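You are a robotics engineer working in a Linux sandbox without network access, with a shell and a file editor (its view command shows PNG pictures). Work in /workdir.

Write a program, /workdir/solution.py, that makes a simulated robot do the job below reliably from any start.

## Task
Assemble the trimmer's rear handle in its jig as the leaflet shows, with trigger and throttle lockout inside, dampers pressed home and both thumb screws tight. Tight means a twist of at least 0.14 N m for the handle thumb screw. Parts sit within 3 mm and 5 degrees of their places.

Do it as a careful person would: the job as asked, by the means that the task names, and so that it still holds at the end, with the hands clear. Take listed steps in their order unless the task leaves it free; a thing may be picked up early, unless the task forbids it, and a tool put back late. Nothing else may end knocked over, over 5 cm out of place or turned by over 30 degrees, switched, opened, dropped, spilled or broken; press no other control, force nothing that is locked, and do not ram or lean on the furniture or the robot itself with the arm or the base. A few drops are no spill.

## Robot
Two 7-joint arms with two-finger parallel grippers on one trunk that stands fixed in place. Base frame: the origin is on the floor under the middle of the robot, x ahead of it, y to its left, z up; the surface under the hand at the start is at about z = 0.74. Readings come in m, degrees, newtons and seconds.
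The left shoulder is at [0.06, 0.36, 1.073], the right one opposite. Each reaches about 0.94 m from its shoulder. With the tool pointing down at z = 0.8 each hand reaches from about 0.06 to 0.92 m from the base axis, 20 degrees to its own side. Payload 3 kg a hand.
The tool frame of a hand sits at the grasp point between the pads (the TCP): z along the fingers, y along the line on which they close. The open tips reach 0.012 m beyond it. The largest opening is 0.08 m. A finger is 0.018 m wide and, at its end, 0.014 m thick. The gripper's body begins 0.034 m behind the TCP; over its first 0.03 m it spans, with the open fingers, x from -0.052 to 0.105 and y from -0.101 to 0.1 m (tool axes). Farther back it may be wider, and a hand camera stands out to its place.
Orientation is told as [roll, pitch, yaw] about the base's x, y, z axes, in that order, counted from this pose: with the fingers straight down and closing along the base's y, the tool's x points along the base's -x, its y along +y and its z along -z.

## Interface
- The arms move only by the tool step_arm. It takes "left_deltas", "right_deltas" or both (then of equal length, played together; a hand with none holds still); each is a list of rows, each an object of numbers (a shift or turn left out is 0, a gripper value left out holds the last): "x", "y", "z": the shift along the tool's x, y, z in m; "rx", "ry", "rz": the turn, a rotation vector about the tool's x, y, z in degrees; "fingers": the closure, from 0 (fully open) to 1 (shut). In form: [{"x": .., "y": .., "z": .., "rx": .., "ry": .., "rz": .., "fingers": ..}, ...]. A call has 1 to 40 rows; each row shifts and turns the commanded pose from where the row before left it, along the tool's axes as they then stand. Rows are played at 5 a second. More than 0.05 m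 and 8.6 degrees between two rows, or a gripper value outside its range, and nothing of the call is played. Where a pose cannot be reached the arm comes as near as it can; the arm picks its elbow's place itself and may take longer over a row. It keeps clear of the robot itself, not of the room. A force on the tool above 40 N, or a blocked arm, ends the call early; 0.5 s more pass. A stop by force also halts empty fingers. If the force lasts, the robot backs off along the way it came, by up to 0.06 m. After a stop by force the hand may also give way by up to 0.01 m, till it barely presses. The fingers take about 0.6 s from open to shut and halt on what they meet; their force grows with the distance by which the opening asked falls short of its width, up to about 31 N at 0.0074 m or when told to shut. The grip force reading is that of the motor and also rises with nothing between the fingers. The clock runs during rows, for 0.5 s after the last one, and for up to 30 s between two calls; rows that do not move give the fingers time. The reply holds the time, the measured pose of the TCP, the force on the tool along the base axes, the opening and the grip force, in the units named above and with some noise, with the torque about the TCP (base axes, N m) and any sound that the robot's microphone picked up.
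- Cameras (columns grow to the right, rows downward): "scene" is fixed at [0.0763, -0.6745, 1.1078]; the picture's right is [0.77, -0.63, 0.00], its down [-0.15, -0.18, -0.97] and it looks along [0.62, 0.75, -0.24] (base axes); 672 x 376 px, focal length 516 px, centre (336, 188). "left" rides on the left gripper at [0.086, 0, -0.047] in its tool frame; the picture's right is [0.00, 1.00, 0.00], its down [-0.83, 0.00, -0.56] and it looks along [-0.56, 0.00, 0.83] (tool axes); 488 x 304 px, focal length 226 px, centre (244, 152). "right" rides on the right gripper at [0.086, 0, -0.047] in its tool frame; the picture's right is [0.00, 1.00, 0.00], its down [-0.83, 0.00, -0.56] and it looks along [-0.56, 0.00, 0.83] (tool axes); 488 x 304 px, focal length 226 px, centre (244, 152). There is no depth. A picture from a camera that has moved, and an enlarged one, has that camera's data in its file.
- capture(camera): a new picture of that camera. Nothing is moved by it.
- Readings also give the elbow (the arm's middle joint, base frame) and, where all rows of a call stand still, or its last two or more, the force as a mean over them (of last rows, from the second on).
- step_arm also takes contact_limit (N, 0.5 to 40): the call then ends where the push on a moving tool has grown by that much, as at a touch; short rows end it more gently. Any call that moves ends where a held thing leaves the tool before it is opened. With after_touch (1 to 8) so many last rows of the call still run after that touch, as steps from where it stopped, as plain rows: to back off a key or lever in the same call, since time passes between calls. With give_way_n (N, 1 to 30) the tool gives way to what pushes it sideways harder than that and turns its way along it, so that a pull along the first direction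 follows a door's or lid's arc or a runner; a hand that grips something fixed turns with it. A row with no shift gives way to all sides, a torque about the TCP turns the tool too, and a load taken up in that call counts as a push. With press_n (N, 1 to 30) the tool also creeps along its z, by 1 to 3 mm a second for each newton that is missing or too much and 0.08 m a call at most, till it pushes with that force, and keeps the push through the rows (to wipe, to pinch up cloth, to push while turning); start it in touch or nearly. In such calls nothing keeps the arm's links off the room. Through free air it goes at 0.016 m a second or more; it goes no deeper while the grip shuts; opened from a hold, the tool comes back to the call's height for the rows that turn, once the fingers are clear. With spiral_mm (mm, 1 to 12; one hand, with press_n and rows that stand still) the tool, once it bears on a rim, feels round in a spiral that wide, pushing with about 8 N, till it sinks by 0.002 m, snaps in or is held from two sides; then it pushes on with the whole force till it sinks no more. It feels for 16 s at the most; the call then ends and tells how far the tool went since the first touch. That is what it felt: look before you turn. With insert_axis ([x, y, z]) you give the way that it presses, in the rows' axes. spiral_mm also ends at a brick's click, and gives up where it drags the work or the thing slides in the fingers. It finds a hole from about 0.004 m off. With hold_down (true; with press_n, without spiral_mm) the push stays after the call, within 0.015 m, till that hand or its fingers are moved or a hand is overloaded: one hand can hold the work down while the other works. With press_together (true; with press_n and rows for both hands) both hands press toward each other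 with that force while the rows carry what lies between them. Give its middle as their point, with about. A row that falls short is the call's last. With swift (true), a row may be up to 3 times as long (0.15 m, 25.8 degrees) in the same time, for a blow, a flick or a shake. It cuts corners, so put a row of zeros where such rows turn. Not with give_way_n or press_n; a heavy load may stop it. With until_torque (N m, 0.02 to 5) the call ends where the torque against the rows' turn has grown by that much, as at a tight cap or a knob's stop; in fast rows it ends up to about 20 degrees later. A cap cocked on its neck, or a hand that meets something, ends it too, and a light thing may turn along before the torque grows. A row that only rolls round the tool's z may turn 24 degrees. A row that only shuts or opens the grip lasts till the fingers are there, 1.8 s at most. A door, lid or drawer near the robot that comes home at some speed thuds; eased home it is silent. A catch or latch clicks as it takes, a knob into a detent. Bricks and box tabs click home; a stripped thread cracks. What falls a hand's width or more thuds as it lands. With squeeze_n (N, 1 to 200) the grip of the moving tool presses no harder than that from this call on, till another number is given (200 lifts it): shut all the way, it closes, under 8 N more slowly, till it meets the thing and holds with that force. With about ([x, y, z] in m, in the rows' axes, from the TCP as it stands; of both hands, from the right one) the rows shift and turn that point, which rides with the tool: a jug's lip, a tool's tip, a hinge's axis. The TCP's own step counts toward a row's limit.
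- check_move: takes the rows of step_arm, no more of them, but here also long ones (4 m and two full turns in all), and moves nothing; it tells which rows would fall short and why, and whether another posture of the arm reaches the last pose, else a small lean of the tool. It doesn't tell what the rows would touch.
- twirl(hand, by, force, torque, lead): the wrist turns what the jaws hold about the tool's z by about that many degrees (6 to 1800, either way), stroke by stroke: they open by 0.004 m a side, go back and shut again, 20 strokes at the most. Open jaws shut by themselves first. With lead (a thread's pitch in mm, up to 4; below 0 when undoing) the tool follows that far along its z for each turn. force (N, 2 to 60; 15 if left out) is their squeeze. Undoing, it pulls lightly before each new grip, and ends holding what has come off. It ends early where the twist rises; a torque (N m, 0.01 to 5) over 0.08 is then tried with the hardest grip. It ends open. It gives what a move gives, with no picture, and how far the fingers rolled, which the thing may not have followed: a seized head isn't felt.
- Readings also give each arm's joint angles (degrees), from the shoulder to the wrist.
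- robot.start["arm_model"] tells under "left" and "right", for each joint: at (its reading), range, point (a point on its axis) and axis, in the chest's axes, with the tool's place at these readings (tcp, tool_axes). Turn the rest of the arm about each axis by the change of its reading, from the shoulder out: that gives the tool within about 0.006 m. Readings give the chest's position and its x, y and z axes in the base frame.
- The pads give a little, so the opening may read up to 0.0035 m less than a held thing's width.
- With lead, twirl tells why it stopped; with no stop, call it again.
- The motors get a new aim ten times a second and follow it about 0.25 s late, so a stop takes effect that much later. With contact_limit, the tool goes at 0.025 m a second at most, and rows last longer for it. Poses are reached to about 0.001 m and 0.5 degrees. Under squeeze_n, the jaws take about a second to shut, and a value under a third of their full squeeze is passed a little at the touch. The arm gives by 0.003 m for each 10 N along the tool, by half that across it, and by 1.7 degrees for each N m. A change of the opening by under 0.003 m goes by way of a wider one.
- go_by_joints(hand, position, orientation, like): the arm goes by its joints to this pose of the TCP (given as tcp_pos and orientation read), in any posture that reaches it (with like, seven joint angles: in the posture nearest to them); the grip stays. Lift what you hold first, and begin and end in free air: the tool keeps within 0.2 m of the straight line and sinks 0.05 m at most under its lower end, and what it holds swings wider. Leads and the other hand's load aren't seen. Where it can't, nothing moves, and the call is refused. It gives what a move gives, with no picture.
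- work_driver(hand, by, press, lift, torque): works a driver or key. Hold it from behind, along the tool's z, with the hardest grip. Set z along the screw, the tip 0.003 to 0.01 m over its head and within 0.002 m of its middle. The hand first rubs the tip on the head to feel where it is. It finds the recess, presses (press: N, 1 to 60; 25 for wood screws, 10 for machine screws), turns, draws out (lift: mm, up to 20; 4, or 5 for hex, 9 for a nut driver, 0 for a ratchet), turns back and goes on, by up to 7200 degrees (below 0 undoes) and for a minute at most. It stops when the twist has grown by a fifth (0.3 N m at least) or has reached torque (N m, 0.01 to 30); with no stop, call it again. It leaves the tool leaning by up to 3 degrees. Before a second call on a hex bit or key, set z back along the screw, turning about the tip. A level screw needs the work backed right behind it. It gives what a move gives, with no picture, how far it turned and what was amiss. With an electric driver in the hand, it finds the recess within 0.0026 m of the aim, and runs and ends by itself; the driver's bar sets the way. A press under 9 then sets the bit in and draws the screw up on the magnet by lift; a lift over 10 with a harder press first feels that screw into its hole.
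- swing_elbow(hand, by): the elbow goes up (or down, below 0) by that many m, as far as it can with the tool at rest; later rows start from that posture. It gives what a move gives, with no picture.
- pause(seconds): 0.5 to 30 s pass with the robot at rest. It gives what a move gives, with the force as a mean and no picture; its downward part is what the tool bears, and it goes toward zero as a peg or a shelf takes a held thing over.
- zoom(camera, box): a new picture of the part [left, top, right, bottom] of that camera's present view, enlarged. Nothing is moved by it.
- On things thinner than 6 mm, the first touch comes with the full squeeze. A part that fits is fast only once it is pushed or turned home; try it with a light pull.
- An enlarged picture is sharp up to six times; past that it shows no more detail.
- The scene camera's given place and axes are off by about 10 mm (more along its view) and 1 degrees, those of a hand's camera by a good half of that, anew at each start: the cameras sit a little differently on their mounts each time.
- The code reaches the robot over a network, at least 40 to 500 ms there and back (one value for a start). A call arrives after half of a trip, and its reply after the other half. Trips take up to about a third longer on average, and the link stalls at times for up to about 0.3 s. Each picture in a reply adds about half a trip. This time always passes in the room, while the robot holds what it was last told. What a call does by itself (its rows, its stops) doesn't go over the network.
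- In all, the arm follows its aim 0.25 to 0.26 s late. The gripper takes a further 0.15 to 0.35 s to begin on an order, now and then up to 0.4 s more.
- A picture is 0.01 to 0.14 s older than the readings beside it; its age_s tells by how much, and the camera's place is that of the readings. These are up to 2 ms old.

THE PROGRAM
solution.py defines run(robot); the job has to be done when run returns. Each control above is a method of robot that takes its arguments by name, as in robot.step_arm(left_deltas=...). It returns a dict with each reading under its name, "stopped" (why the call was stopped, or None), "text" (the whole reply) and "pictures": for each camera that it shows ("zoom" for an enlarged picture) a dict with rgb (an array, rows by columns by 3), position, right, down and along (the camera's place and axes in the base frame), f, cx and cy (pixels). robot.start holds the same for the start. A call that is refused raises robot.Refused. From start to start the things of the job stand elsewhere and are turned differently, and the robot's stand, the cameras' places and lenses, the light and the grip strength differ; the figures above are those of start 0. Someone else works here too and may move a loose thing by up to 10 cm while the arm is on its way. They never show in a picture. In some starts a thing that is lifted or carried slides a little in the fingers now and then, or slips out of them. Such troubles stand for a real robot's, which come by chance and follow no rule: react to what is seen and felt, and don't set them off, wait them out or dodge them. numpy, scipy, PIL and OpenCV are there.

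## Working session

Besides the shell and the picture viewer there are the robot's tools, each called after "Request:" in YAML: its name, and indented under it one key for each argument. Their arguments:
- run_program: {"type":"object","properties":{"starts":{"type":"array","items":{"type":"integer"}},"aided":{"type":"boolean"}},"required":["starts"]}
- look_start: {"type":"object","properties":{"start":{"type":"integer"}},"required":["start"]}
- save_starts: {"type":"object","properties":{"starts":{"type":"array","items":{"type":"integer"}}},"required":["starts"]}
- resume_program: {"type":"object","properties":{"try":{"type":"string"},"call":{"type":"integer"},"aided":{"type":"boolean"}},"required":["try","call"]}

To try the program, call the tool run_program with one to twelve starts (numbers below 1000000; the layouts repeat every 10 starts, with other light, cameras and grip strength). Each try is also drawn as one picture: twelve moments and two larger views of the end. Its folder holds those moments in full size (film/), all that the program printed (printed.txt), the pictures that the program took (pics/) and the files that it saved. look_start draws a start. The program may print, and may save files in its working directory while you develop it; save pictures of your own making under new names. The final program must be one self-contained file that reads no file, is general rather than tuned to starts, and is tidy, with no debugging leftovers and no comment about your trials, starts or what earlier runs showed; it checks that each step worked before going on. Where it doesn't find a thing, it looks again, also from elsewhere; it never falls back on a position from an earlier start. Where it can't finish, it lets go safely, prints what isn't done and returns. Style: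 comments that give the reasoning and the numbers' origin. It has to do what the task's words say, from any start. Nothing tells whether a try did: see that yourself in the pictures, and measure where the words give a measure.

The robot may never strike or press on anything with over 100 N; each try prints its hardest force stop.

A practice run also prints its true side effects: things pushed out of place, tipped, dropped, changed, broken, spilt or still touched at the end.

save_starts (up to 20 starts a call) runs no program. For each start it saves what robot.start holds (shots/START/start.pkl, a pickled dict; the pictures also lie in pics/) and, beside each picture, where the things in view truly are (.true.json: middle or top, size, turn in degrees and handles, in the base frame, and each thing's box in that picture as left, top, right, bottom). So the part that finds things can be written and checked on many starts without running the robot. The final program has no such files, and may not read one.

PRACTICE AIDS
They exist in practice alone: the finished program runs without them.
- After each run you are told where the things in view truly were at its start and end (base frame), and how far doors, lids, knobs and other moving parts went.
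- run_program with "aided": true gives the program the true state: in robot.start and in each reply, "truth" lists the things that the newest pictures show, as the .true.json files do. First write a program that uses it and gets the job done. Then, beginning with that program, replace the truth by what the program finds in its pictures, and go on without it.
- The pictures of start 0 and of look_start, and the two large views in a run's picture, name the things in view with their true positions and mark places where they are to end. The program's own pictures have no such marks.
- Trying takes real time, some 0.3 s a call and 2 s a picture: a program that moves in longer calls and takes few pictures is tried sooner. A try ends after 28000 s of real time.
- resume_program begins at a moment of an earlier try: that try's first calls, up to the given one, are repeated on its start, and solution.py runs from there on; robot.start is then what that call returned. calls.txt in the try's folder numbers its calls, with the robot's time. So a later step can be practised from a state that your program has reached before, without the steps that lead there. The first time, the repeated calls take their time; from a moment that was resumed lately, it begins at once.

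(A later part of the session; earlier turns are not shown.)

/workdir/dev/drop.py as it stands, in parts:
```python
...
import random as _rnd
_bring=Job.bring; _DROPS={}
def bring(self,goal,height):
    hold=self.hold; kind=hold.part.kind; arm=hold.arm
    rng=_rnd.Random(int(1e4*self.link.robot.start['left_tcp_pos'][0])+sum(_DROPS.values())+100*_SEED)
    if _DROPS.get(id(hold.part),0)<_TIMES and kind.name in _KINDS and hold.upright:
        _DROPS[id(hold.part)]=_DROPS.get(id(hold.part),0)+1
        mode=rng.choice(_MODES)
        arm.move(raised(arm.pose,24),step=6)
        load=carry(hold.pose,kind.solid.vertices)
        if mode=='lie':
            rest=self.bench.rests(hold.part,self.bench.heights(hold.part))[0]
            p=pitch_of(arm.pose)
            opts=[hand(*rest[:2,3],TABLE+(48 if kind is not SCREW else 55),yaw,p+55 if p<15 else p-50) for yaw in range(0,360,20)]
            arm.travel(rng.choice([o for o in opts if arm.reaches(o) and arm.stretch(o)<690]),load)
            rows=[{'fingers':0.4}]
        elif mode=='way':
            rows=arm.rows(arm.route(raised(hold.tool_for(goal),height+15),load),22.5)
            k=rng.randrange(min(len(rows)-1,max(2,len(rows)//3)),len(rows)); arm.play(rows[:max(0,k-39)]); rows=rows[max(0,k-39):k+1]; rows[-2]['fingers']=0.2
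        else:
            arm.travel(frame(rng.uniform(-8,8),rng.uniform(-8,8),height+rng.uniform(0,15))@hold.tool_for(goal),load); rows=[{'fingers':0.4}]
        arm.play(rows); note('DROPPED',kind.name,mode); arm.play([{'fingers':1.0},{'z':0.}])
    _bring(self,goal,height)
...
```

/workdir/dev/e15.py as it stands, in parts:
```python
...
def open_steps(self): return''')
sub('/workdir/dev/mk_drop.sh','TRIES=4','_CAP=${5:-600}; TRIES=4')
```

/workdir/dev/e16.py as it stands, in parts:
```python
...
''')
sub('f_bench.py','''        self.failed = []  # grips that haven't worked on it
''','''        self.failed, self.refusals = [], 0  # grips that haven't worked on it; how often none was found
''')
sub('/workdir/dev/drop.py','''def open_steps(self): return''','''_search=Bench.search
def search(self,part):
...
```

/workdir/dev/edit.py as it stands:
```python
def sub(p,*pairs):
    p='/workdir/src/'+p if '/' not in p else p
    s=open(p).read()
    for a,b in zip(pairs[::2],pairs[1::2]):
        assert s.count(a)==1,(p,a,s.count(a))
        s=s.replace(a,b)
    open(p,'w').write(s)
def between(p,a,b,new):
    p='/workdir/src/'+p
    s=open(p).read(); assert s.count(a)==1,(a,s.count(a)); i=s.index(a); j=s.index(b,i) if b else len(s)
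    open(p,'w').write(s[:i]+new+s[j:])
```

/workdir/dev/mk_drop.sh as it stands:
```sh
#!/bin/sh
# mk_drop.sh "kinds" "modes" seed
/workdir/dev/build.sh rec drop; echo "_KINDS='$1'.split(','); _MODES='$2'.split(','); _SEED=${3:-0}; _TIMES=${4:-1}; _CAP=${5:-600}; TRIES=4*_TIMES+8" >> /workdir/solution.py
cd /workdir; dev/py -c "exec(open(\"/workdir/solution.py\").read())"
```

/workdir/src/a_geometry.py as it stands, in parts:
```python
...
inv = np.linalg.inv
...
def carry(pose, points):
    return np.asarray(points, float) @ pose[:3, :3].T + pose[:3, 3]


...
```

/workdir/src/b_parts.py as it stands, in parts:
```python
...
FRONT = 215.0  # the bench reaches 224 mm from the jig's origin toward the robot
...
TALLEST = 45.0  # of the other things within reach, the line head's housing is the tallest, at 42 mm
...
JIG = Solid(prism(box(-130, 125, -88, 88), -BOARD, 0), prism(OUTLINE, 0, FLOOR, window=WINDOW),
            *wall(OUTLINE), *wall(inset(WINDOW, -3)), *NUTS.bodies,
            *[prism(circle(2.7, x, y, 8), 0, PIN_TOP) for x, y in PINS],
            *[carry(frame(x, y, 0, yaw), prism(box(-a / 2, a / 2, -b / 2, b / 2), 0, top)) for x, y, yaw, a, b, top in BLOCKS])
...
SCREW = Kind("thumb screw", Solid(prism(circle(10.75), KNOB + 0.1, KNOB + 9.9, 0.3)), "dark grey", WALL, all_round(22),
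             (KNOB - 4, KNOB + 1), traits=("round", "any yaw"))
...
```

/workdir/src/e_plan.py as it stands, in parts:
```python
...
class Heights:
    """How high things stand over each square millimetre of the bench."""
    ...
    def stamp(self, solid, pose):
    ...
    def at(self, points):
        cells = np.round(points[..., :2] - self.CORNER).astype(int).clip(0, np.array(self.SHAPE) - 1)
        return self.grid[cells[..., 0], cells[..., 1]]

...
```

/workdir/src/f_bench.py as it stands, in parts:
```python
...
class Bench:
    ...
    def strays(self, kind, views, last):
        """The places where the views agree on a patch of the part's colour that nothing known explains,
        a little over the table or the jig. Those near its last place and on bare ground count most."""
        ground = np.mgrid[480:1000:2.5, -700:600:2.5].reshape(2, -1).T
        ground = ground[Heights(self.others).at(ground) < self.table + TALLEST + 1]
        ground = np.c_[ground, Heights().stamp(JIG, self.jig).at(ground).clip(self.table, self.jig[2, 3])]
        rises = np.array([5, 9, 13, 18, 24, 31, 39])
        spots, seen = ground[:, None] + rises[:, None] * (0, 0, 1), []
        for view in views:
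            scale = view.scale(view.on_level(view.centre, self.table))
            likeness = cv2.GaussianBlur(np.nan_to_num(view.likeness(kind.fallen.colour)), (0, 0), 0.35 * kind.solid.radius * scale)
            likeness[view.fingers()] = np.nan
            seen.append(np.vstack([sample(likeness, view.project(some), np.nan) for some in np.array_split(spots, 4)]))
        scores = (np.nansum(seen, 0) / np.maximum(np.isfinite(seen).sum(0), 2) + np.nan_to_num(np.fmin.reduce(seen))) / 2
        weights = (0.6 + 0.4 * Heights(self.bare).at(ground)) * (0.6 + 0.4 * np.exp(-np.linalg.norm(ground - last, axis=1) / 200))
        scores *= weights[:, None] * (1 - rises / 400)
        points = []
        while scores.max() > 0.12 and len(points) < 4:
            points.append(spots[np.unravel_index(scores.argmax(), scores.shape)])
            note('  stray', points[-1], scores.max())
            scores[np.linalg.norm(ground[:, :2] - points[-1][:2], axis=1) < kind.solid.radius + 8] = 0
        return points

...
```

```bash
cd /workdir/dev; cat > e17.py <<'E'
from edit import *
sub('f_bench.py','''        ground = ground[Heights(self.others).at(ground) < self.table + TALLEST + 1]
        ground = np.c_[ground, Heights().stamp(JIG, self.jig).at(ground).clip(self.table, self.jig[2, 3])]
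        rises = np.array([5, 9, 13, 18, 24, 31, 39])
''','''        ground = np.c_[ground, Heights().stamp(JIG, self.jig).at(ground).clip(self.table, self.jig[2, 3])]
        ground = ground[(Heights(self.others).at(ground) < self.table + TALLEST + 1)
                        & (carry(inv(self.jig), ground)[:, 1] > -FRONT - 10)]
        rises = np.array([5, 9, 13, 18, 24, 31, 39, 48, 57])
        highest = np.where(np.linalg.norm(ground - self.jig[:3, 3], axis=1) < 160, 57, 31 if kind is SCREW else 24)
''','''        scores *= weights[:, None] * (1 - rises / 400)
''','''        scores *= weights[:, None] * (1 - rises / 400) * (rises <= highest[:, None])
''')
sub('/workdir/dev/drop.py','''    if _DROPS.get(id(hold.part),0)<_TIMES and kind.name in _KINDS and hold.upright:
''','''    _N[0]+=1
    if _DROPS.get(id(hold.part),0)<_TIMES and (kind.name in _KINDS or _KINDS==['all']) and hold.upright and rng.random()<_P:
''','_DROPS={}','_DROPS={}; _N=[0]','sum(_DROPS.values())+100*_SEED','1000*_N[0]+100000*_SEED')
sub('/workdir/dev/mk_drop.sh','_CAP=${5:-600};','_CAP=${5:-600}; _P=${6:-1};','TRIES=4*_TIMES+8','TRIES=max(20,4*_TIMES+8)')
E
./py e17.py; ./mk_drop.sh all "way,way,way,seat" 3 1 800 0.4
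```

```text
2084 solution.py
```

Request:
run_program:
  starts: [20,21,22,23,24,25,26,27,28,29]
  aided: true

```text
start 20: the program ran to its end; ended at 691 s after 426 calls; force stops 0; side effects: none; picture: runs/027_start20/film.png
truly, at the start (base frame, m): upper handle shell middle [0.823, 0.277, 0.747], turned 61.0 degrees; throttle trigger middle [0.604, 0.191, 0.749], turned 40.0 degrees; throttle lockout lever middle [0.582, 0.339, 0.749], turned 49.0 degrees; return spring middle [0.758, -0.198, 0.749], turned 31.0 degrees; stop switch middle [0.83, -0.155, 0.749], turned -46.0 degrees; throttle cable guide middle [0.629, -0.225, 0.749], turned -140.0 degrees; vibration damper middle [0.671, -0.248, 0.749], turned 23.0 degrees; vibration damper middle [0.722, -0.23, 0.749], turned 90.0 degrees; handle thumb screw middle [0.899, -0.304, 0.757], turned -135.0 degrees; handle thumb screw middle [0.893, -0.139, 0.757], turned 56.0 degrees; line eyelet middle [0.665, -0.41, 0.75], turned -90.0 degrees; lower handle shell middle [0.769, 0.001, 0.763], turned -90.0 degrees; line eyelet middle [0.665, -0.485, 0.75], turned -84.0 degrees; line head housing middle [0.795, -0.48, 0.761], turned -80.0 degrees; screw block middle [0.85, -0.25, 0.753], turned -90.0 degrees; feed spring middle [0.67, -0.59, 0.747], turned -90.0 degrees
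truly, at the end (base frame, m): upper handle shell middle [0.823, 0.277, 0.747], turned 61.0 degrees; throttle trigger middle [0.604, 0.191, 0.749], turned 40.0 degrees; throttle lockout lever middle [0.582, 0.339, 0.749], turned 49.0 degrees; return spring middle [0.801, 0.006, 0.761], turned 172.0 degrees; stop switch middle [0.808, -0.085, 0.765], turned -136.0 degrees; throttle cable guide middle [0.75, -0.103, 0.765], turned -90.0 degrees; vibration damper middle [0.773, -0.085, 0.766], turned -137.0 degrees; handle thumb screw middle [0.899, -0.304, 0.757], turned -135.0 degrees; handle thumb screw middle [0.893, -0.139, 0.757], turned 56.0 degrees; feed spring middle [0.67, -0.59, 0.747], turned -90.0 degrees; line eyelet middle [0.665, -0.485, 0.75], turned -84.0 degrees; line eyelet middle [0.665, -0.41, 0.75], turned -90.0 degrees; cracked pulley middle [0.795, 0.695, 0.756], turned -90.0 degrees; line head housing middle [0.795, -0.48, 0.761], turned -80.0 degrees; friction plate middle [0.905, 0.695, 0.747], turned -90.0 degrees
Trying again: the part has slipped out of the fingers.
Trying again: the part has slipped out of the fingers.
Trying again: there is no way to take the return spring.
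Trying again: there is no way to take the return spring.
Stopped: there is no way to take the return spring. Not done: return spring, trigger, throttle lockout, upper shell, thumb screw, thumb screw.
calls 426 cpu 156.6

start 21: the program ran to its end; ended at 1167 s after 603 calls; force stops 0; side effects: none; picture: runs/027_start21/film.png
truly, at the start (base frame, m): upper handle shell middle [0.943, 0.315, 0.747], turned -163.0 degrees; throttle trigger middle [0.684, 0.379, 0.749], turned 6.0 degrees; throttle lockout lever middle [0.657, 0.228, 0.749], turned 73.0 degrees; return spring middle [0.641, -0.15, 0.749], turned 121.0 degrees; stop switch middle [0.738, -0.27, 0.749], turned 87.0 degrees; throttle cable guide middle [0.884, -0.131, 0.749], turned -173.0 degrees; vibration damper middle [0.662, 0.107, 0.749], turned -43.0 degrees; vibration damper middle [0.587, -0.138, 0.749], turned -5.0 degrees; handle thumb screw middle [0.805, -0.152, 0.757], turned 81.0 degrees; handle thumb screw middle [0.786, -0.357, 0.757], turned -124.0 degrees; line eyelet middle [0.665, -0.41, 0.75], turned -90.0 degrees; lower handle shell middle [0.769, 0.001, 0.763], turned -90.0 degrees; screw block middle [0.85, -0.25, 0.753], turned -90.0 degrees; line eyelet middle [0.665, -0.485, 0.75], turned -84.0 degrees
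truly, at the end (base frame, m): upper handle shell middle [0.943, 0.315, 0.747], turned -163.0 degrees; throttle trigger middle [0.684, 0.379, 0.749], turned 6.0 degrees; throttle lockout lever middle [0.657, 0.228, 0.749], turned 73.0 degrees; return spring middle [0.791, 0.028, 0.761], turned 16.0 degrees; throttle cable guide middle [0.752, -0.102, 0.765], turned -89.0 degrees; vibration damper middle [0.727, -0.085, 0.766], turned 48.0 degrees; vibration damper middle [0.774, -0.084, 0.766], turned 115.0 degrees; handle thumb screw middle [0.786, -0.357, 0.757], turned -124.0 degrees; feed spring middle [0.67, -0.59, 0.747], turned -90.0 degrees; line eyelet middle [0.665, -0.485, 0.75], turned -84.0 degrees; line eyelet middle [0.665, -0.41, 0.75], turned -90.0 degrees; cracked pulley middle [0.795, 0.695, 0.756], turned -90.0 degrees; line head housing middle [0.795, -0.48, 0.761], turned -80.0 degrees; scrap tray middle [0.81, 0.86, 0.754], turned -90.0 degrees; friction plate middle [0.905, 0.695, 0.747], turned -90.0 degrees
Trying again: the part has slipped out of the fingers.
Trying again: the part has slipped out of the fingers.
Trying again: the part has slipped out of the fingers.
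Trying again: the fingers met something over the return spring.
Trying again: there is no way to take the return spring.
Trying again: there is no way to take the return spring.
Stopped: there is no way to take the return spring. Not done: return spring, trigger, throttle lockout, upper shell, thumb screw, thumb screw.
calls 603 cpu 172.7

start 22: the program ran to its end; ended at 1219 s after 782 calls; force stops 0; side effects: none; picture: runs/027_start22/film.png
truly, at the start (base frame, m): upper handle shell middle [0.886, 0.07, 0.747], turned -78.0 degrees; throttle trigger middle [0.727, 0.025, 0.749], turned 168.0 degrees; throttle lockout lever middle [0.681, 0.173, 0.749], turned 131.0 degrees; return spring middle [0.621, -0.096, 0.749], turned 80.0 degrees; stop switch middle [0.716, -0.394, 0.749], turned -2.0 degrees; throttle cable guide middle [0.643, -0.286, 0.749], turned -61.0 degrees; vibration damper middle [0.614, -0.239, 0.749], turned 57.0 degrees; vibration damper middle [0.763, -0.367, 0.749], turned -168.0 degrees; handle thumb screw middle [0.695, -0.138, 0.757], turned 35.0 degrees; handle thumb screw middle [0.939, -0.282, 0.757], turned 42.0 degrees; lower handle shell middle [0.819, -0.199, 0.763], turned -90.0 degrees; line eyelet middle [0.715, -0.61, 0.75], turned -90.0 degrees; screw block middle [0.9, -0.45, 0.753], turned -90.0 degrees; line eyelet middle [0.715, -0.685, 0.75], turned -84.0 degrees
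truly, at the end (base frame, m): upper handle shell middle [0.819, -0.191, 0.78], turned -84.0 degrees; throttle trigger middle [0.84, -0.231, 0.765], turned -92.0 degrees; throttle lockout lever middle [0.858, -0.181, 0.765], turned -90.0 degrees; return spring middle [0.848, -0.203, 0.765], turned -89.0 degrees; stop switch middle [0.859, -0.283, 0.765], turned -135.0 degrees; throttle cable guide middle [0.8, -0.301, 0.765], turned -90.0 degrees; vibration damper middle [0.777, -0.284, 0.766], turned -113.0 degrees; vibration damper middle [0.824, -0.284, 0.766], turned 162.0 degrees; handle thumb screw middle [0.695, -0.138, 0.757], turned 35.0 degrees; handle thumb screw middle [0.939, -0.282, 0.757], turned 42.0 degrees; line eyelet middle [0.715, -0.61, 0.75], turned -90.0 degrees; line eyelet middle [0.715, -0.685, 0.75], turned -84.0 degrees; feed spring middle [0.72, -0.79, 0.747], turned -90.0 degrees; line head housing middle [0.845, -0.68, 0.761], turned -80.0 degrees; scrap tray middle [0.86, 0.66, 0.754], turned -90.0 degrees; cracked pulley middle [0.845, 0.495, 0.756], turned -90.0 degrees
Trying again: the return spring isn't seen as it was in the fingers.
Trying again: the part has slipped out of the fingers.
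Trying again: the return spring isn't seen as it was in the fingers.
Trying again: the part has slipped out of the fingers.
Trying again: the part has slipped out of the fingers.
Stopped: the upper shell is nowhere to be seen. Not done: upper shell, thumb screw, thumb screw.
calls 782 cpu 205.9

start 23: the program ran to its end; ended at 1364 s after 850 calls; force stops 0; side effects: none; picture: runs/027_start23/film.png
truly, at the start (base frame, m): upper handle shell middle [0.785, 0.108, 0.747], turned -106.0 degrees; throttle trigger middle [0.625, -0.098, 0.749], turned 156.0 degrees; throttle lockout lever middle [0.653, 0.219, 0.749], turned -90.0 degrees; return spring middle [0.883, -0.136, 0.749], turned -112.0 degrees; stop switch middle [0.728, -0.461, 0.749], turned 9.0 degrees; throttle cable guide middle [0.622, -0.317, 0.749], turned -13.0 degrees; vibration damper middle [0.762, -0.306, 0.749], turned -1.0 degrees; vibration damper middle [0.612, -0.488, 0.749], turned -50.0 degrees; handle thumb screw middle [0.693, -0.296, 0.757], turned -166.0 degrees; handle thumb screw middle [0.778, -0.356, 0.757], turned 104.0 degrees; line eyelet middle [0.665, -0.56, 0.75], turned -90.0 degrees; line eyelet middle [0.665, -0.635, 0.75], turned -84.0 degrees; lower handle shell middle [0.769, -0.149, 0.763], turned -90.0 degrees; screw block middle [0.85, -0.4, 0.753], turned -90.0 degrees; line head housing middle [0.795, -0.63, 0.761], turned -80.0 degrees
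truly, at the end (base frame, m): upper handle shell middle [0.762, -0.156, 0.779], turned -90.0 degrees; throttle trigger middle [0.789, -0.183, 0.766], turned -91.0 degrees; throttle lockout lever middle [0.809, -0.133, 0.765], turned -90.0 degrees; return spring middle [0.798, -0.155, 0.765], turned -89.0 degrees; handle thumb screw middle [0.7, -0.288, 0.754], turned -168.0 degrees; handle thumb screw middle [0.778, -0.356, 0.757], turned 104.0 degrees; line eyelet middle [0.665, -0.635, 0.75], turned -84.0 degrees; line eyelet middle [0.665, -0.56, 0.75], turned -90.0 degrees; line head housing middle [0.795, -0.63, 0.761], turned -80.0 degrees; cracked pulley middle [0.795, 0.545, 0.756], turned -90.0 degrees; scrap tray middle [0.81, 0.71, 0.754], turned -90.0 degrees; friction plate middle [0.905, 0.545, 0.747], turned -90.0 degrees; screw block middle [0.85, -0.4, 0.753], turned -90.0 degrees
Trying again: the part has slipped out of the fingers.
Trying again: the part has slipped out of the fingers.
Trying again: the fingers closed to 0 mm on the return spring.
Trying again: the part has slipped out of the fingers.
Trying again: the part has slipped out of the fingers.
Trying again: the part has slipped out of the fingers.
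Trying again: the part has slipped out of the fingers.
Trying again: the part has slipped out of the fingers.
Stopped: cap. Not done: upper shell, thumb screw, thumb screw.
calls 850 cpu 249.4

start 24: the program ran to its end; ended at 686 s after 410 calls; force stops 0; side effects: none; picture: runs/027_start24/film.png
truly, at the start (base frame, m): upper handle shell middle [0.839, 0.283, 0.747], turned -169.0 degrees; throttle trigger middle [0.653, 0.173, 0.749], turned -119.0 degrees; throttle lockout lever middle [0.796, 0.14, 0.749], turned -27.0 degrees; return spring middle [0.723, 0.144, 0.749], turned -117.0 degrees; stop switch middle [0.698, -0.256, 0.749], turned 88.0 degrees; throttle cable guide middle [0.654, -0.165, 0.749], turned 50.0 degrees; vibration damper middle [0.659, -0.385, 0.749], turned -53.0 degrees; vibration damper middle [0.619, -0.381, 0.749], turned -60.0 degrees; handle thumb screw middle [0.788, -0.251, 0.757], turned 168.0 degrees; handle thumb screw middle [0.798, -0.435, 0.757], turned -45.0 degrees; lower handle shell middle [0.769, -0.049, 0.763], turned -90.0 degrees; line eyelet middle [0.665, -0.46, 0.75], turned -90.0 degrees; line eyelet middle [0.665, -0.535, 0.75], turned -84.0 degrees
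truly, at the end (base frame, m): upper handle shell middle [0.839, 0.283, 0.747], turned -169.0 degrees; throttle trigger middle [0.653, 0.173, 0.749], turned -119.0 degrees; throttle lockout lever middle [0.796, 0.14, 0.749], turned -27.0 degrees; return spring middle [0.723, 0.144, 0.749], turned -117.0 degrees; stop switch middle [0.808, -0.135, 0.765], turned -136.0 degrees; throttle cable guide middle [0.749, -0.153, 0.765], turned -91.0 degrees; vibration damper middle [0.772, -0.135, 0.766], turned 169.0 degrees; vibration damper middle [0.725, -0.135, 0.766], turned 178.0 degrees; handle thumb screw middle [0.788, -0.251, 0.757], turned 168.0 degrees; handle thumb screw middle [0.798, -0.435, 0.757], turned -45.0 degrees; line eyelet middle [0.665, -0.535, 0.75], turned -84.0 degrees; line eyelet middle [0.665, -0.46, 0.75], turned -90.0 degrees; cracked pulley middle [0.795, 0.645, 0.756], turned -90.0 degrees; line head housing middle [0.795, -0.53, 0.761], turned -80.0 degrees; scrap tray middle [0.81, 0.81, 0.754], turned -90.0 degrees; friction plate middle [0.905, 0.645, 0.747], turned -90.0 degrees
Trying again: the part has slipped out of the fingers.
Trying again: the part has slipped out of the fingers.
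Trying again: the part has slipped out of the fingers.
IndexError('list index out of range')
calls 410 cpu 81.8

start 25: the program did not end by itself; ended at 462 s after 306 calls; force stops 0; side effects: none; picture: runs/027_start25/film.png
truly, at the start (base frame, m): upper handle shell middle [0.768, 0.311, 0.747], turned -72.0 degrees; throttle trigger middle [0.596, 0.16, 0.749], turned 31.0 degrees; throttle lockout lever middle [0.623, 0.263, 0.749], turned 103.0 degrees; return spring middle [0.884, 0.062, 0.749], turned 138.0 degrees; stop switch middle [0.756, -0.295, 0.749], turned 113.0 degrees; throttle cable guide middle [0.634, -0.336, 0.749], turned -173.0 degrees; vibration damper middle [0.915, -0.29, 0.749], turned 17.0 degrees; vibration damper middle [0.791, -0.194, 0.749], turned 148.0 degrees; handle thumb screw middle [0.695, -0.274, 0.757], turned 46.0 degrees; handle thumb screw middle [0.758, -0.145, 0.757], turned 47.0 degrees; line eyelet middle [0.665, -0.41, 0.75], turned -90.0 degrees; line eyelet middle [0.665, -0.485, 0.75], turned -84.0 degrees; lower handle shell middle [0.769, 0.001, 0.763], turned -90.0 degrees; feed spring middle [0.67, -0.59, 0.747], turned -90.0 degrees; line head housing middle [0.795, -0.48, 0.761], turned -80.0 degrees; screw block middle [0.85, -0.25, 0.753], turned -90.0 degrees
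truly, at the end (base frame, m): upper handle shell middle [0.768, 0.311, 0.747], turned -72.0 degrees; throttle trigger middle [0.596, 0.16, 0.749], turned 31.0 degrees; throttle lockout lever middle [0.623, 0.263, 0.749], turned 103.0 degrees; return spring middle [0.832, 0.017, 0.757], turned -155.0 degrees; handle thumb screw middle [0.758, -0.145, 0.757], turned 47.0 degrees; lower handle shell middle [0.769, 0.001, 0.763], turned -90.0 degrees; leaflet middle [1.008, 0.047, 0.873], turned -91.0 degrees; feed spring middle [0.67, -0.59, 0.747], turned -90.0 degrees; line eyelet middle [0.665, -0.485, 0.75], turned -84.0 degrees; line eyelet middle [0.665, -0.41, 0.75], turned -90.0 degrees; screw block middle [0.85, -0.25, 0.753], turned -90.0 degrees; line head housing middle [0.795, -0.48, 0.761], turned -80.0 degrees
Trying again: the part has slipped out of the fingers.

start 26: the program ran to its end; ended at 504 s after 382 calls; force stops 0; side effects: none; picture: runs/027_start26/film.png
truly, at the start (base frame, m): upper handle shell middle [0.873, 0.179, 0.747], turned -89.0 degrees; throttle trigger middle [0.67, 0.058, 0.749], turned 178.0 degrees; throttle lockout lever middle [0.669, 0.195, 0.749], turned 164.0 degrees; return spring middle [0.772, -0.385, 0.749], turned -124.0 degrees; stop switch middle [0.585, -0.512, 0.749], turned 105.0 degrees; throttle cable guide middle [0.609, -0.079, 0.749], turned -29.0 degrees; vibration damper middle [0.711, -0.4, 0.749], turned 109.0 degrees; vibration damper middle [0.627, -0.266, 0.749], turned 169.0 degrees; handle thumb screw middle [0.792, -0.307, 0.757], turned -16.0 degrees; handle thumb screw middle [0.639, -0.191, 0.757], turned -108.0 degrees; line eyelet middle [0.665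, -0.56, 0.75], turned -90.0 degrees; lower handle shell middle [0.769, -0.149, 0.763], turned -90.0 degrees; screw block middle [0.85, -0.4, 0.753], turned -90.0 degrees; line eyelet middle [0.665, -0.635, 0.75], turned -84.0 degrees; line head housing middle [0.795, -0.63, 0.761], turned -80.0 degrees
truly, at the end (base frame, m): upper handle shell middle [0.873, 0.179, 0.747], turned -89.0 degrees; throttle trigger middle [0.67, 0.058, 0.749], turned 178.0 degrees; throttle lockout lever middle [0.669, 0.195, 0.749], turned 164.0 degrees; return spring middle [0.804, -0.184, 0.761], turned 85.0 degrees; stop switch middle [0.808, -0.235, 0.765], turned -135.0 degrees; throttle cable guide middle [0.749, -0.252, 0.765], turned -91.0 degrees; vibration damper middle [0.725, -0.235, 0.766], turned 123.0 degrees; vibration damper middle [0.772, -0.235, 0.766], turned -60.0 degrees; handle thumb screw middle [0.792, -0.307, 0.757], turned -16.0 degrees; handle thumb screw middle [0.639, -0.191, 0.757], turned -108.0 degrees; line eyelet middle [0.665, -0.635, 0.75], turned -84.0 degrees; line eyelet middle [0.665, -0.56, 0.75], turned -90.0 degrees; feed spring middle [0.67, -0.74, 0.747], turned -90.0 degrees; line head housing middle [0.795, -0.63, 0.761], turned -80.0 degrees; cracked pulley middle [0.795, 0.545, 0.756], turned -90.0 degrees; friction plate middle [0.905, 0.545, 0.747], turned -90.0 degrees
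Trying again: the part has slipped out of the fingers.
Trying again: the part has slipped out of the fingers.
Trying again: there is no way to take the return spring.
Trying again: there is no way to take the return spring.
Stopped: there is no way to take the return spring. Not done: return spring, trigger, throttle lockout, upper shell, thumb screw, thumb screw.
calls 382 cpu 118.3

start 27: the program ran to its end; ended at 1555 s after 819 calls; force stops 0; side effects: none; picture: runs/027_start27/film.png
truly, at the start (base frame, m): upper handle shell middle [0.888, 0.109, 0.747], turned -110.0 degrees; throttle trigger middle [0.641, -0.01, 0.749], turned 13.0 degrees; throttle lockout lever middle [0.734, 0.067, 0.749], turned -114.0 degrees; return spring middle [0.904, -0.338, 0.749], turned -150.0 degrees; stop switch middle [0.594, -0.318, 0.749], turned -180.0 degrees; throttle cable guide middle [0.604, -0.43, 0.749], turned 66.0 degrees; vibration damper middle [0.661, -0.544, 0.749], turned -75.0 degrees; vibration damper middle [0.628, -0.183, 0.749], turned -154.0 degrees; handle thumb screw middle [0.796, -0.37, 0.757], turned -125.0 degrees; handle thumb screw middle [0.675, -0.445, 0.757], turned 97.0 degrees; line eyelet middle [0.665, -0.61, 0.75], turned -90.0 degrees; line eyelet middle [0.665, -0.685, 0.75], turned -84.0 degrees
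truly, at the end (base frame, m): upper handle shell middle [0.769, -0.199, 0.773], turned -90.0 degrees; throttle trigger middle [0.79, -0.232, 0.765], turned -93.0 degrees; throttle lockout lever middle [0.809, -0.182, 0.765], turned -90.0 degrees; return spring middle [0.799, -0.205, 0.765], turned -84.0 degrees; vibration damper middle [0.773, -0.285, 0.766], turned 158.0 degrees; handle thumb screw middle [0.75, -0.27, 0.777], turned 10.0 degrees; handle thumb screw middle [0.669, -0.087, 0.757], turned 147.0 degrees; line eyelet middle [0.665, -0.61, 0.75], turned -90.0 degrees; line eyelet middle [0.665, -0.685, 0.75], turned -84.0 degrees; feed spring middle [0.67, -0.79, 0.747], turned -90.0 degrees; line head housing middle [0.795, -0.68, 0.761], turned -80.0 degrees; scrap tray middle [0.81, 0.66, 0.754], turned -90.0 degrees; cracked pulley middle [0.795, 0.495, 0.756], turned -90.0 degrees; screw block middle [0.85, -0.45, 0.753], turned -90.0 degrees; recoil starter housing middle [0.805, 0.88, 0.764], turned -90.0 degrees
Trying again: the part has slipped out of the fingers.
Trying again: the part has slipped out of the fingers.
Trying again: the thumb screw isn't where it was.
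Trying again: the thumb screw isn't where it was.
Trying again: the fingers closed to 0 mm on the thumb screw.
Trying again: the fingers closed to 4 mm on the thumb screw.
Trying again: the fingers closed to 4 mm on the thumb screw.
Stopped: cap. Not done: thumb screw.
calls 819 cpu 247.4

start 28: the program ran to its end; ended at 1090 s after 843 calls; force stops 0; side effects: none; picture: runs/027_start28/film.png
truly, at the start (base frame, m): upper handle shell middle [0.886, 0.216, 0.747], turned 162.0 degrees; throttle trigger middle [0.621, -0.034, 0.749], turned 49.0 degrees; throttle lockout lever middle [0.643, 0.22, 0.749], turned 9.0 degrees; return spring middle [0.888, 0.084, 0.749], turned -93.0 degrees; stop switch middle [0.807, -0.447, 0.749], turned -161.0 degrees; throttle cable guide middle [0.681, -0.249, 0.749], turned 154.0 degrees; vibration damper middle [0.771, -0.297, 0.749], turned 70.0 degrees; vibration damper middle [0.608, -0.203, 0.749], turned 8.0 degrees; handle thumb screw middle [0.597, -0.306, 0.757], turned 25.0 degrees; handle thumb screw middle [0.57, -0.151, 0.757], turned -26.0 degrees; line eyelet middle [0.665, -0.51, 0.75], turned -90.0 degrees; line eyelet middle [0.665, -0.585, 0.75], turned -84.0 degrees; lower handle shell middle [0.769, -0.099, 0.763], turned -90.0 degrees; screw block middle [0.85, -0.35, 0.753], turned -90.0 degrees
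truly, at the end (base frame, m): upper handle shell middle [0.886, 0.216, 0.747], turned 162.0 degrees; throttle trigger middle [0.621, -0.034, 0.749], turned 49.0 degrees; throttle lockout lever middle [0.643, 0.22, 0.749], turned 9.0 degrees; return spring middle [0.773, -0.136, 0.757], turned 137.0 degrees; throttle cable guide middle [0.75, -0.201, 0.765], turned -89.0 degrees; vibration damper middle [0.774, -0.184, 0.766], turned -143.0 degrees; vibration damper middle [0.727, -0.184, 0.766], turned 18.0 degrees; handle thumb screw middle [0.597, -0.306, 0.757], turned 25.0 degrees; handle thumb screw middle [0.57, -0.151, 0.757], turned -26.0 degrees; line eyelet middle [0.665, -0.585, 0.75], turned -84.0 degrees; feed spring middle [0.67, -0.69, 0.747], turned -90.0 degrees; line eyelet middle [0.665, -0.51, 0.75], turned -90.0 degrees; line head housing middle [0.795, -0.58, 0.761], turned -80.0 degrees; cracked pulley middle [0.795, 0.595, 0.756], turned -90.0 degrees; scrap tray middle [0.81, 0.76, 0.754], turned -90.0 degrees; friction plate middle [0.905, 0.595, 0.747], turned -90.0 degrees
Trying again: the part has slipped out of the fingers.
Trying again: the fingers met something over the return spring.
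Trying again: the fingers met something over the return spring.
Trying again: the fingers met something over the return spring.
Trying again: the fingers met something over the return spring.
Trying again: the fingers met something over the return spring.
Trying again: the fingers met something over the return spring.
Trying again: the fingers met something over the return spring.
Trying again: the fingers met something over the return spring.
Trying again: the fingers met something over the return spring.
Trying again: the fingers met something over the return spring.
Trying again: the fingers met something over the return spring.
Trying again: the fingers met something over the return spring.
Trying again: the fingers met something over the return spring.
Trying again: the fingers met something over the return spring.
Stopped: cap. Not done: return spring, trigger, throttle lockout, upper shell, thumb screw, thumb screw.
calls 843 cpu 385.2

start 29: the program ran to its end; ended at 1361 s after 845 calls; force stops 0; side effects: none; picture: runs/027_start29/film.png
truly, at the start (base frame, m): upper handle shell middle [0.823, 0.169, 0.747], turned -92.0 degrees; throttle trigger middle [0.653, 0.227, 0.749], turned -167.0 degrees; throttle lockout lever middle [0.595, -0.01, 0.749], turned -55.0 degrees; return spring middle [0.687, 0.097, 0.749], turned -144.0 degrees; stop switch middle [0.664, -0.278, 0.749], turned -21.0 degrees; throttle cable guide middle [0.569, -0.281, 0.749], turned 86.0 degrees; vibration damper middle [0.642, -0.13, 0.749], turned 103.0 degrees; vibration damper middle [0.641, -0.36, 0.749], turned 160.0 degrees; handle thumb screw middle [0.703, -0.352, 0.757], turned -94.0 degrees; handle thumb screw middle [0.669,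 -0.183, 0.757], turned -113.0 degrees; line eyelet middle [0.665, -0.51, 0.75], turned -90.0 degrees; line eyelet middle [0.665, -0.585, 0.75], turned -84.0 degrees; screw block middle [0.85, -0.35, 0.753], turned -90.0 degrees; lower handle shell middle [0.769, -0.099, 0.763], turned -90.0 degrees; line head housing middle [0.795, -0.58, 0.761], turned -80.0 degrees
truly, at the end (base frame, m): upper handle shell middle [0.768, -0.1, 0.773], turned -90.0 degrees; throttle trigger middle [0.788, -0.133, 0.765], turned -91.0 degrees; throttle lockout lever middle [0.808, -0.082, 0.765], turned -89.0 degrees; return spring middle [0.798, -0.105, 0.765], turned -89.0 degrees; stop switch middle [0.808, -0.184, 0.765], turned 44.0 degrees; throttle cable guide middle [0.75, -0.203, 0.765], turned -89.0 degrees; vibration damper middle [0.772, -0.185, 0.766], turned -114.0 degrees; vibration damper middle [0.725, -0.185, 0.766], turned 174.0 degrees; handle thumb screw middle [0.703, -0.352, 0.757], turned -94.0 degrees; handle thumb screw middle [0.726, -0.2, 0.787], turned 117.0 degrees; line eyelet middle [0.665, -0.585, 0.75], turned -84.0 degrees; feed spring middle [0.67, -0.69, 0.747], turned -90.0 degrees; line eyelet middle [0.665, -0.51, 0.75], turned -90.0 degrees; line head housing middle [0.795, -0.58, 0.761], turned -80.0 degrees; cracked pulley middle [0.795, 0.595, 0.756], turned -90.0 degrees; scrap tray middle [0.81, 0.76, 0.754], turned -90.0 degrees
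Trying again: the part has slipped out of the fingers.
Trying again: the part has slipped out of the fingers.
Trying again: the fingers closed to 0 mm on the return spring.
Trying again: the part has slipped out of the fingers.
Trying again: the part has slipped out of the fingers.
Trying again: the right arm stopped in row 3 (right hand): the held thing left the tool; the commanded pose is now the measured one.
Trying again: the part has slipped out of the fingers.
Trying again: the part has slipped out of the fingers.
Trying again: the part has slipped out of the fingers.
Stopped: cap. Not done: thumb screw, thumb screw.
calls 845 cpu 234.5
```

```bash
cd /workdir; ls; ls runs | tail -30; wc -l src/*; cat src/b_parts.py
```

```text
__pycache__
dev
pics
runs
shots
solution.py
src
src_013
src_017
start0
tab.py
017_start7
017_start8
017_start9
018_start1
018_start2
018_start3
019_start0
019_start1
020_start0
021_start0
021_start3
022_start0
022_start3
023_start10
023_start12
023_start14
023_start15
024_start16
025_start19
026_start17
027_start20
027_start21
027_start22
027_start23
027_start24
027_start25
027_start26
027_start27
027_start28
027_start29
   192 src/a_geometry.py
   124 src/b_parts.py
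   426 src/c_vision.py
   252 src/d_arm.py
   193 src/e_plan.py
   369 src/f_bench.py
   429 src/g_job.py
  1985 total


# ---------------------------------------------------------------- the handle and its parts
# All sizes were measured on the parts by triangulation with the hand cameras. The jig's frame has x
# along the handle toward its dampers, y toward the lockout, and z = 0 on the board. Each part's frame
# has its origin on its axis (or pivot) at its foot.

BOARD = 12.0  # the jig board's top over the table
FRONT = 215.0  # the bench reaches 224 mm from the jig's origin toward the robot
BLOCK = (44.0, 120.0, 26.0)  # the wooden screw block
TALLEST = 45.0  # of the other things within reach, the line head's housing is the tallest, at 42 mm
FLOOR = 4.0  # the lower shell's floor, on which the inner parts stand
WALL = 14.0  # the height of either shell
OUTLINE = divided(rounded([(x, y, 16) for x, y in [
    (101, -62), (101, 26), (66, 62), (-25, 52), (-92, 24), (-112, -14), (-109, -62)]]))
WINDOW = divided(rounded([(x, y, 11.5) for x, y in [
    (48, -38), (54, -9), (36, 20), (-19, 16), (-70, -6), (-84, -22), (-83, -38)]]))
WALL_GAPS = [(-55, 20, 30, 70), (19, 44, 5, 25), (77, 89, 35, 55), (95, 105, -25, -13)]  # x and y ranges
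INSERTS = [(65, -19), (-96, -34)]  # the brass nuts for the thumb screws; their tops are level with the wall
PINS = [(80, 4), (80, -43), (0, 29), (40, 38), (-56, 20), (20, -50), (-84.5, 4.5)]
PIN_TOP = 23.0
# The shell's two pockets and the jig's six stops: x, y, yaw, length, width and top.
BLOCKS = [(91.5, -19, 0, 18, 18, WALL), (75, 35.5, -45.8, 26, 18, WALL), (43, 64, 6, 24, 10, 11), (-76, 35, 23, 24, 10, 11),
          (-116, -29, 93, 24, 10, 11), (-68, -67, 0, 28, 10, 11), (60, -67, 0, 28, 10, 11), (106, 4.5, 90, 22, 10, 11)]


def in_gap(points):
    x, y = points[..., 0], points[..., 1]
    return np.any([(x > x0) & (x < x1) & (y > y0) & (y < y1) for x0, x1, y0, y1 in WALL_GAPS], 0)


def wall(outline):
    """Pieces of the 3 mm wall that runs inside an outline."""
    outer = divided(outline, 5)
    inner = inset(outer, 3)
    pieces = np.stack([outer, np.roll(outer, -1, 0), np.roll(inner, -1, 0), inner], 1)
    return [prism(piece, 0, WALL) for piece in pieces[~in_gap(pieces.mean(1))]]


NUTS = Solid(*[prism(circle(6, x, y, 12), FLOOR, WALL) for x, y in INSERTS])
JIG = Solid(prism(box(-130, 125, -88, 88), -BOARD, 0), prism(OUTLINE, 0, FLOOR, window=WINDOW),
            *wall(OUTLINE), *wall(inset(WINDOW, -3)), *NUTS.bodies,
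            *[prism(circle(2.7, x, y, 8), 0, PIN_TOP) for x, y in PINS],
            *[carry(frame(x, y, 0, yaw), prism(box(-a / 2, a / 2, -b / 2, b / 2), 0, top)) for x, y, yaw, a, b, top in BLOCKS])


class Kind:
    """What is known of a sort of part.

    colour: its class in COLOURS.  entry: how far over its seat it first meets its pin or pocket.
    grips: (x, y, direction of closing, width, cost) of the places where the fingers may take it.
    tips: heights of the fingertips over its foot; the higher one clears the lower shell's wall.
    marks: further (solid, colour) that it is known by.  traits: "round" if its outline is the same
    at any yaw, "any yaw" if its yaw doesn't matter, "reversible" if it looks the same upside down,
    "flat" if it is much wider than high.
    """

    def __init__(self, name, solid, colour, entry=0.0, grips=(), tips=(4.0, 11.5), marks=(), traits=()):
        self.name, self.solid, self.colour, self.entry = name, solid, colour, entry
        self.grips, self.tips, self.looks = grips, tips, [(solid, colour), *marks]
        self.round, self.any_yaw, self.reversible, self.flat = (
            trait in traits for trait in ("round", "any yaw", "reversible", "flat"))
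        self.points = np.vstack([solid.vertices, (0, 0, 0)])  # with a screw's tip
        self.fallen = self  # what is looked for once it is lost

    def overturned(self, pose):
        """The pose upside down, with the same outline: the switch's button lies along y, the guide's rod along x."""
        middle = self.solid.middle
        return pose @ frame(*middle) @ np.diag([-1.0, 1, -1, 1] if middle[1] > 1 else [1.0, -1, -1, 1]) @ frame(*-middle)


def all_round(width):
    return [(0, 0, direction, width, 0) for direction in range(0, 180, 15)]


def disc(radius, x, y, z):
    return Solid(prism(circle(radius, x, y), z - 0.05, z))


def lever(corners):
    return Solid(prism(rounded(corners), 0, 19, 0.5), prism(circle(7.95), 0, 19, 0.5))


LOWER_SHELL = Kind("lower shell", Solid(prism(OUTLINE, 0, WALL, window=WINDOW)), "grey",
                   marks=[(disc(6.2, x, y, WALL), "brass") for x, y in INSERTS])
DAMPER = Kind("damper", Solid(prism(circle(9), 0, 19, 1.4)), "blue", 17, all_round(18),
              traits=("round", "any yaw", "reversible"))
GUIDE = Kind("cable guide", Solid(prism(box(-6, 6, -6, 6), 0, 18, 0.3), rod(3.3, (0, 0, 8.9), 18.1, 0, 0.7)),
             "yellow", 11, [(0, 0, 90, 12, 0), (0, 0, 0, 12, 0), (6.05, 0, 0, 24.1, 8)], (4.0, 13.1), traits=("reversible",))
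SWITCH = Kind("stop switch", Solid(prism(box(-9.9, 9.9, -6.5, 6.5), 0, 18, 0.3),
                                   prism(box(-4.8, 4.8, 5, 15.7), 2.6, 14.9, 0.8)),
              "red", 11, [(0, 0, 0, 20, 0), (0, 4.6, 90, 22.2, 6)], traits=("reversible",))
COIL, WIRE, PITCH, LEG, SPRING_TOP = 4.5, 0.65, 1.82, 6.0, 17.5  # the spring's upper leg leaves the coil on x, and runs along y
# Pinched from other directions than these four, the spring turns in the fingers until it is in one of them.
SPRING = Kind("return spring", Solid(prism(circle(5.2), 0.4, 17.8, 0.5)), "striped", 20,
              [(0, 0, direction, 10.5, direction < 90) for direction in (22.5, 67.5, 112.5, 157.5)],
              traits=("round", "reversible"))
TRIGGER = Kind("trigger", lever([(-4.4, 8, 2), (-19, 2.1, 2), (-19.2, -25.8, 0), (-32.1, -36.7, 2),
                                 (-30.1, -44.9, 2), (-10.1, -41.1, 2), (0.9, -28.2, 2), (7.9, -1, 0)]),
               "yellow", 20, [(-21, -38.7, -49.8, 17.5, 1), (-6.5, -15, 0, 25, 0), (-12.7, -18.8, 56, 61.3, 12)],
               traits=("flat",))
LOCKOUT = Kind("throttle lockout", lever([(-7, 3.7, 0), (7, -3, 0), (17, 13, 0), (52, 23, 0), (64.9, 21.9, 0),
                                          (66, 13, 2), (74, 13.1, 2), (75, 47, 2), (40, 43.1, 2), (8.1, 25.3, 2)]),
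               "red", 20, [(6.2, 9.8, -33.5, 15.3, 0), (33, 28.5, -68, 21, 1)], traits=("flat",))
UPPER_SHELL = Kind("upper shell", Solid(prism(OUTLINE, 0, WALL, 1.2, WINDOW)), "dark grey", 10,
                   [(x, -50, 90, 24, abs(x + 5) / 30) for x in (-60, -40, -20, 0, 25)]
                   + [(-97, -30, 3, 26.5, 3), (76, -23, -6, 50, 3), (-50, 22, 113, 36, 2)], (1.8,),
                   marks=[(disc(3.2, x, y, WALL), "hole") for x, y in INSERTS], traits=("flat",))
KNOB = 24.0  # the shank's length, under the 10 mm high knob
SCREW = Kind("thumb screw", Solid(prism(circle(10.75), KNOB + 0.1, KNOB + 9.9, 0.3)), "dark grey", WALL, all_round(22),
             (KNOB - 4, KNOB + 1), traits=("round", "any yaw"))
SCREW_LEAN = 66.0  # when it lies on its tip and the knob's rim
# A screw that has fallen is looked for whole, with its collar and shank, but round the knob's middle.
FALLEN_SCREW = SCREW.fallen = Kind(SCREW.name, Solid(
    *SCREW.solid.bodies, prism(circle(5.3, sides=16), KNOB - 3, KNOB + 0.1), prism(circle(2.4, sides=12), 0, KNOB - 3),
    middle=SCREW.solid.middle), "knob", traits=("round",))
LID = Solid(prism(inset(OUTLINE, 3), WALL - 0.1, WALL, window=inset(WINDOW, -3)))  # the upper shell's flat top

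# The leaflet's steps 2 to 9 (step 1, the lower shell, is in the jig): each part and its seat.
# A screw's seat is where it stands on its nut before it is turned.
STEPS = [(DAMPER, frame(80, 4, FLOOR)), (DAMPER, frame(80, -43, FLOOR)),
         (GUIDE, frame(91.55, -18.9, FLOOR)), (SWITCH, frame(75.9, 36.6, FLOOR, -45.8)),
         (SPRING, frame(0, 29, FLOOR)), (TRIGGER, frame(40, 38, FLOOR)), (LOCKOUT, frame(-56, 20, FLOOR)),
         (UPPER_SHELL, frame(0, 0, WALL))] + [(SCREW, frame(x, y, WALL)) for x, y in INSERTS]
```

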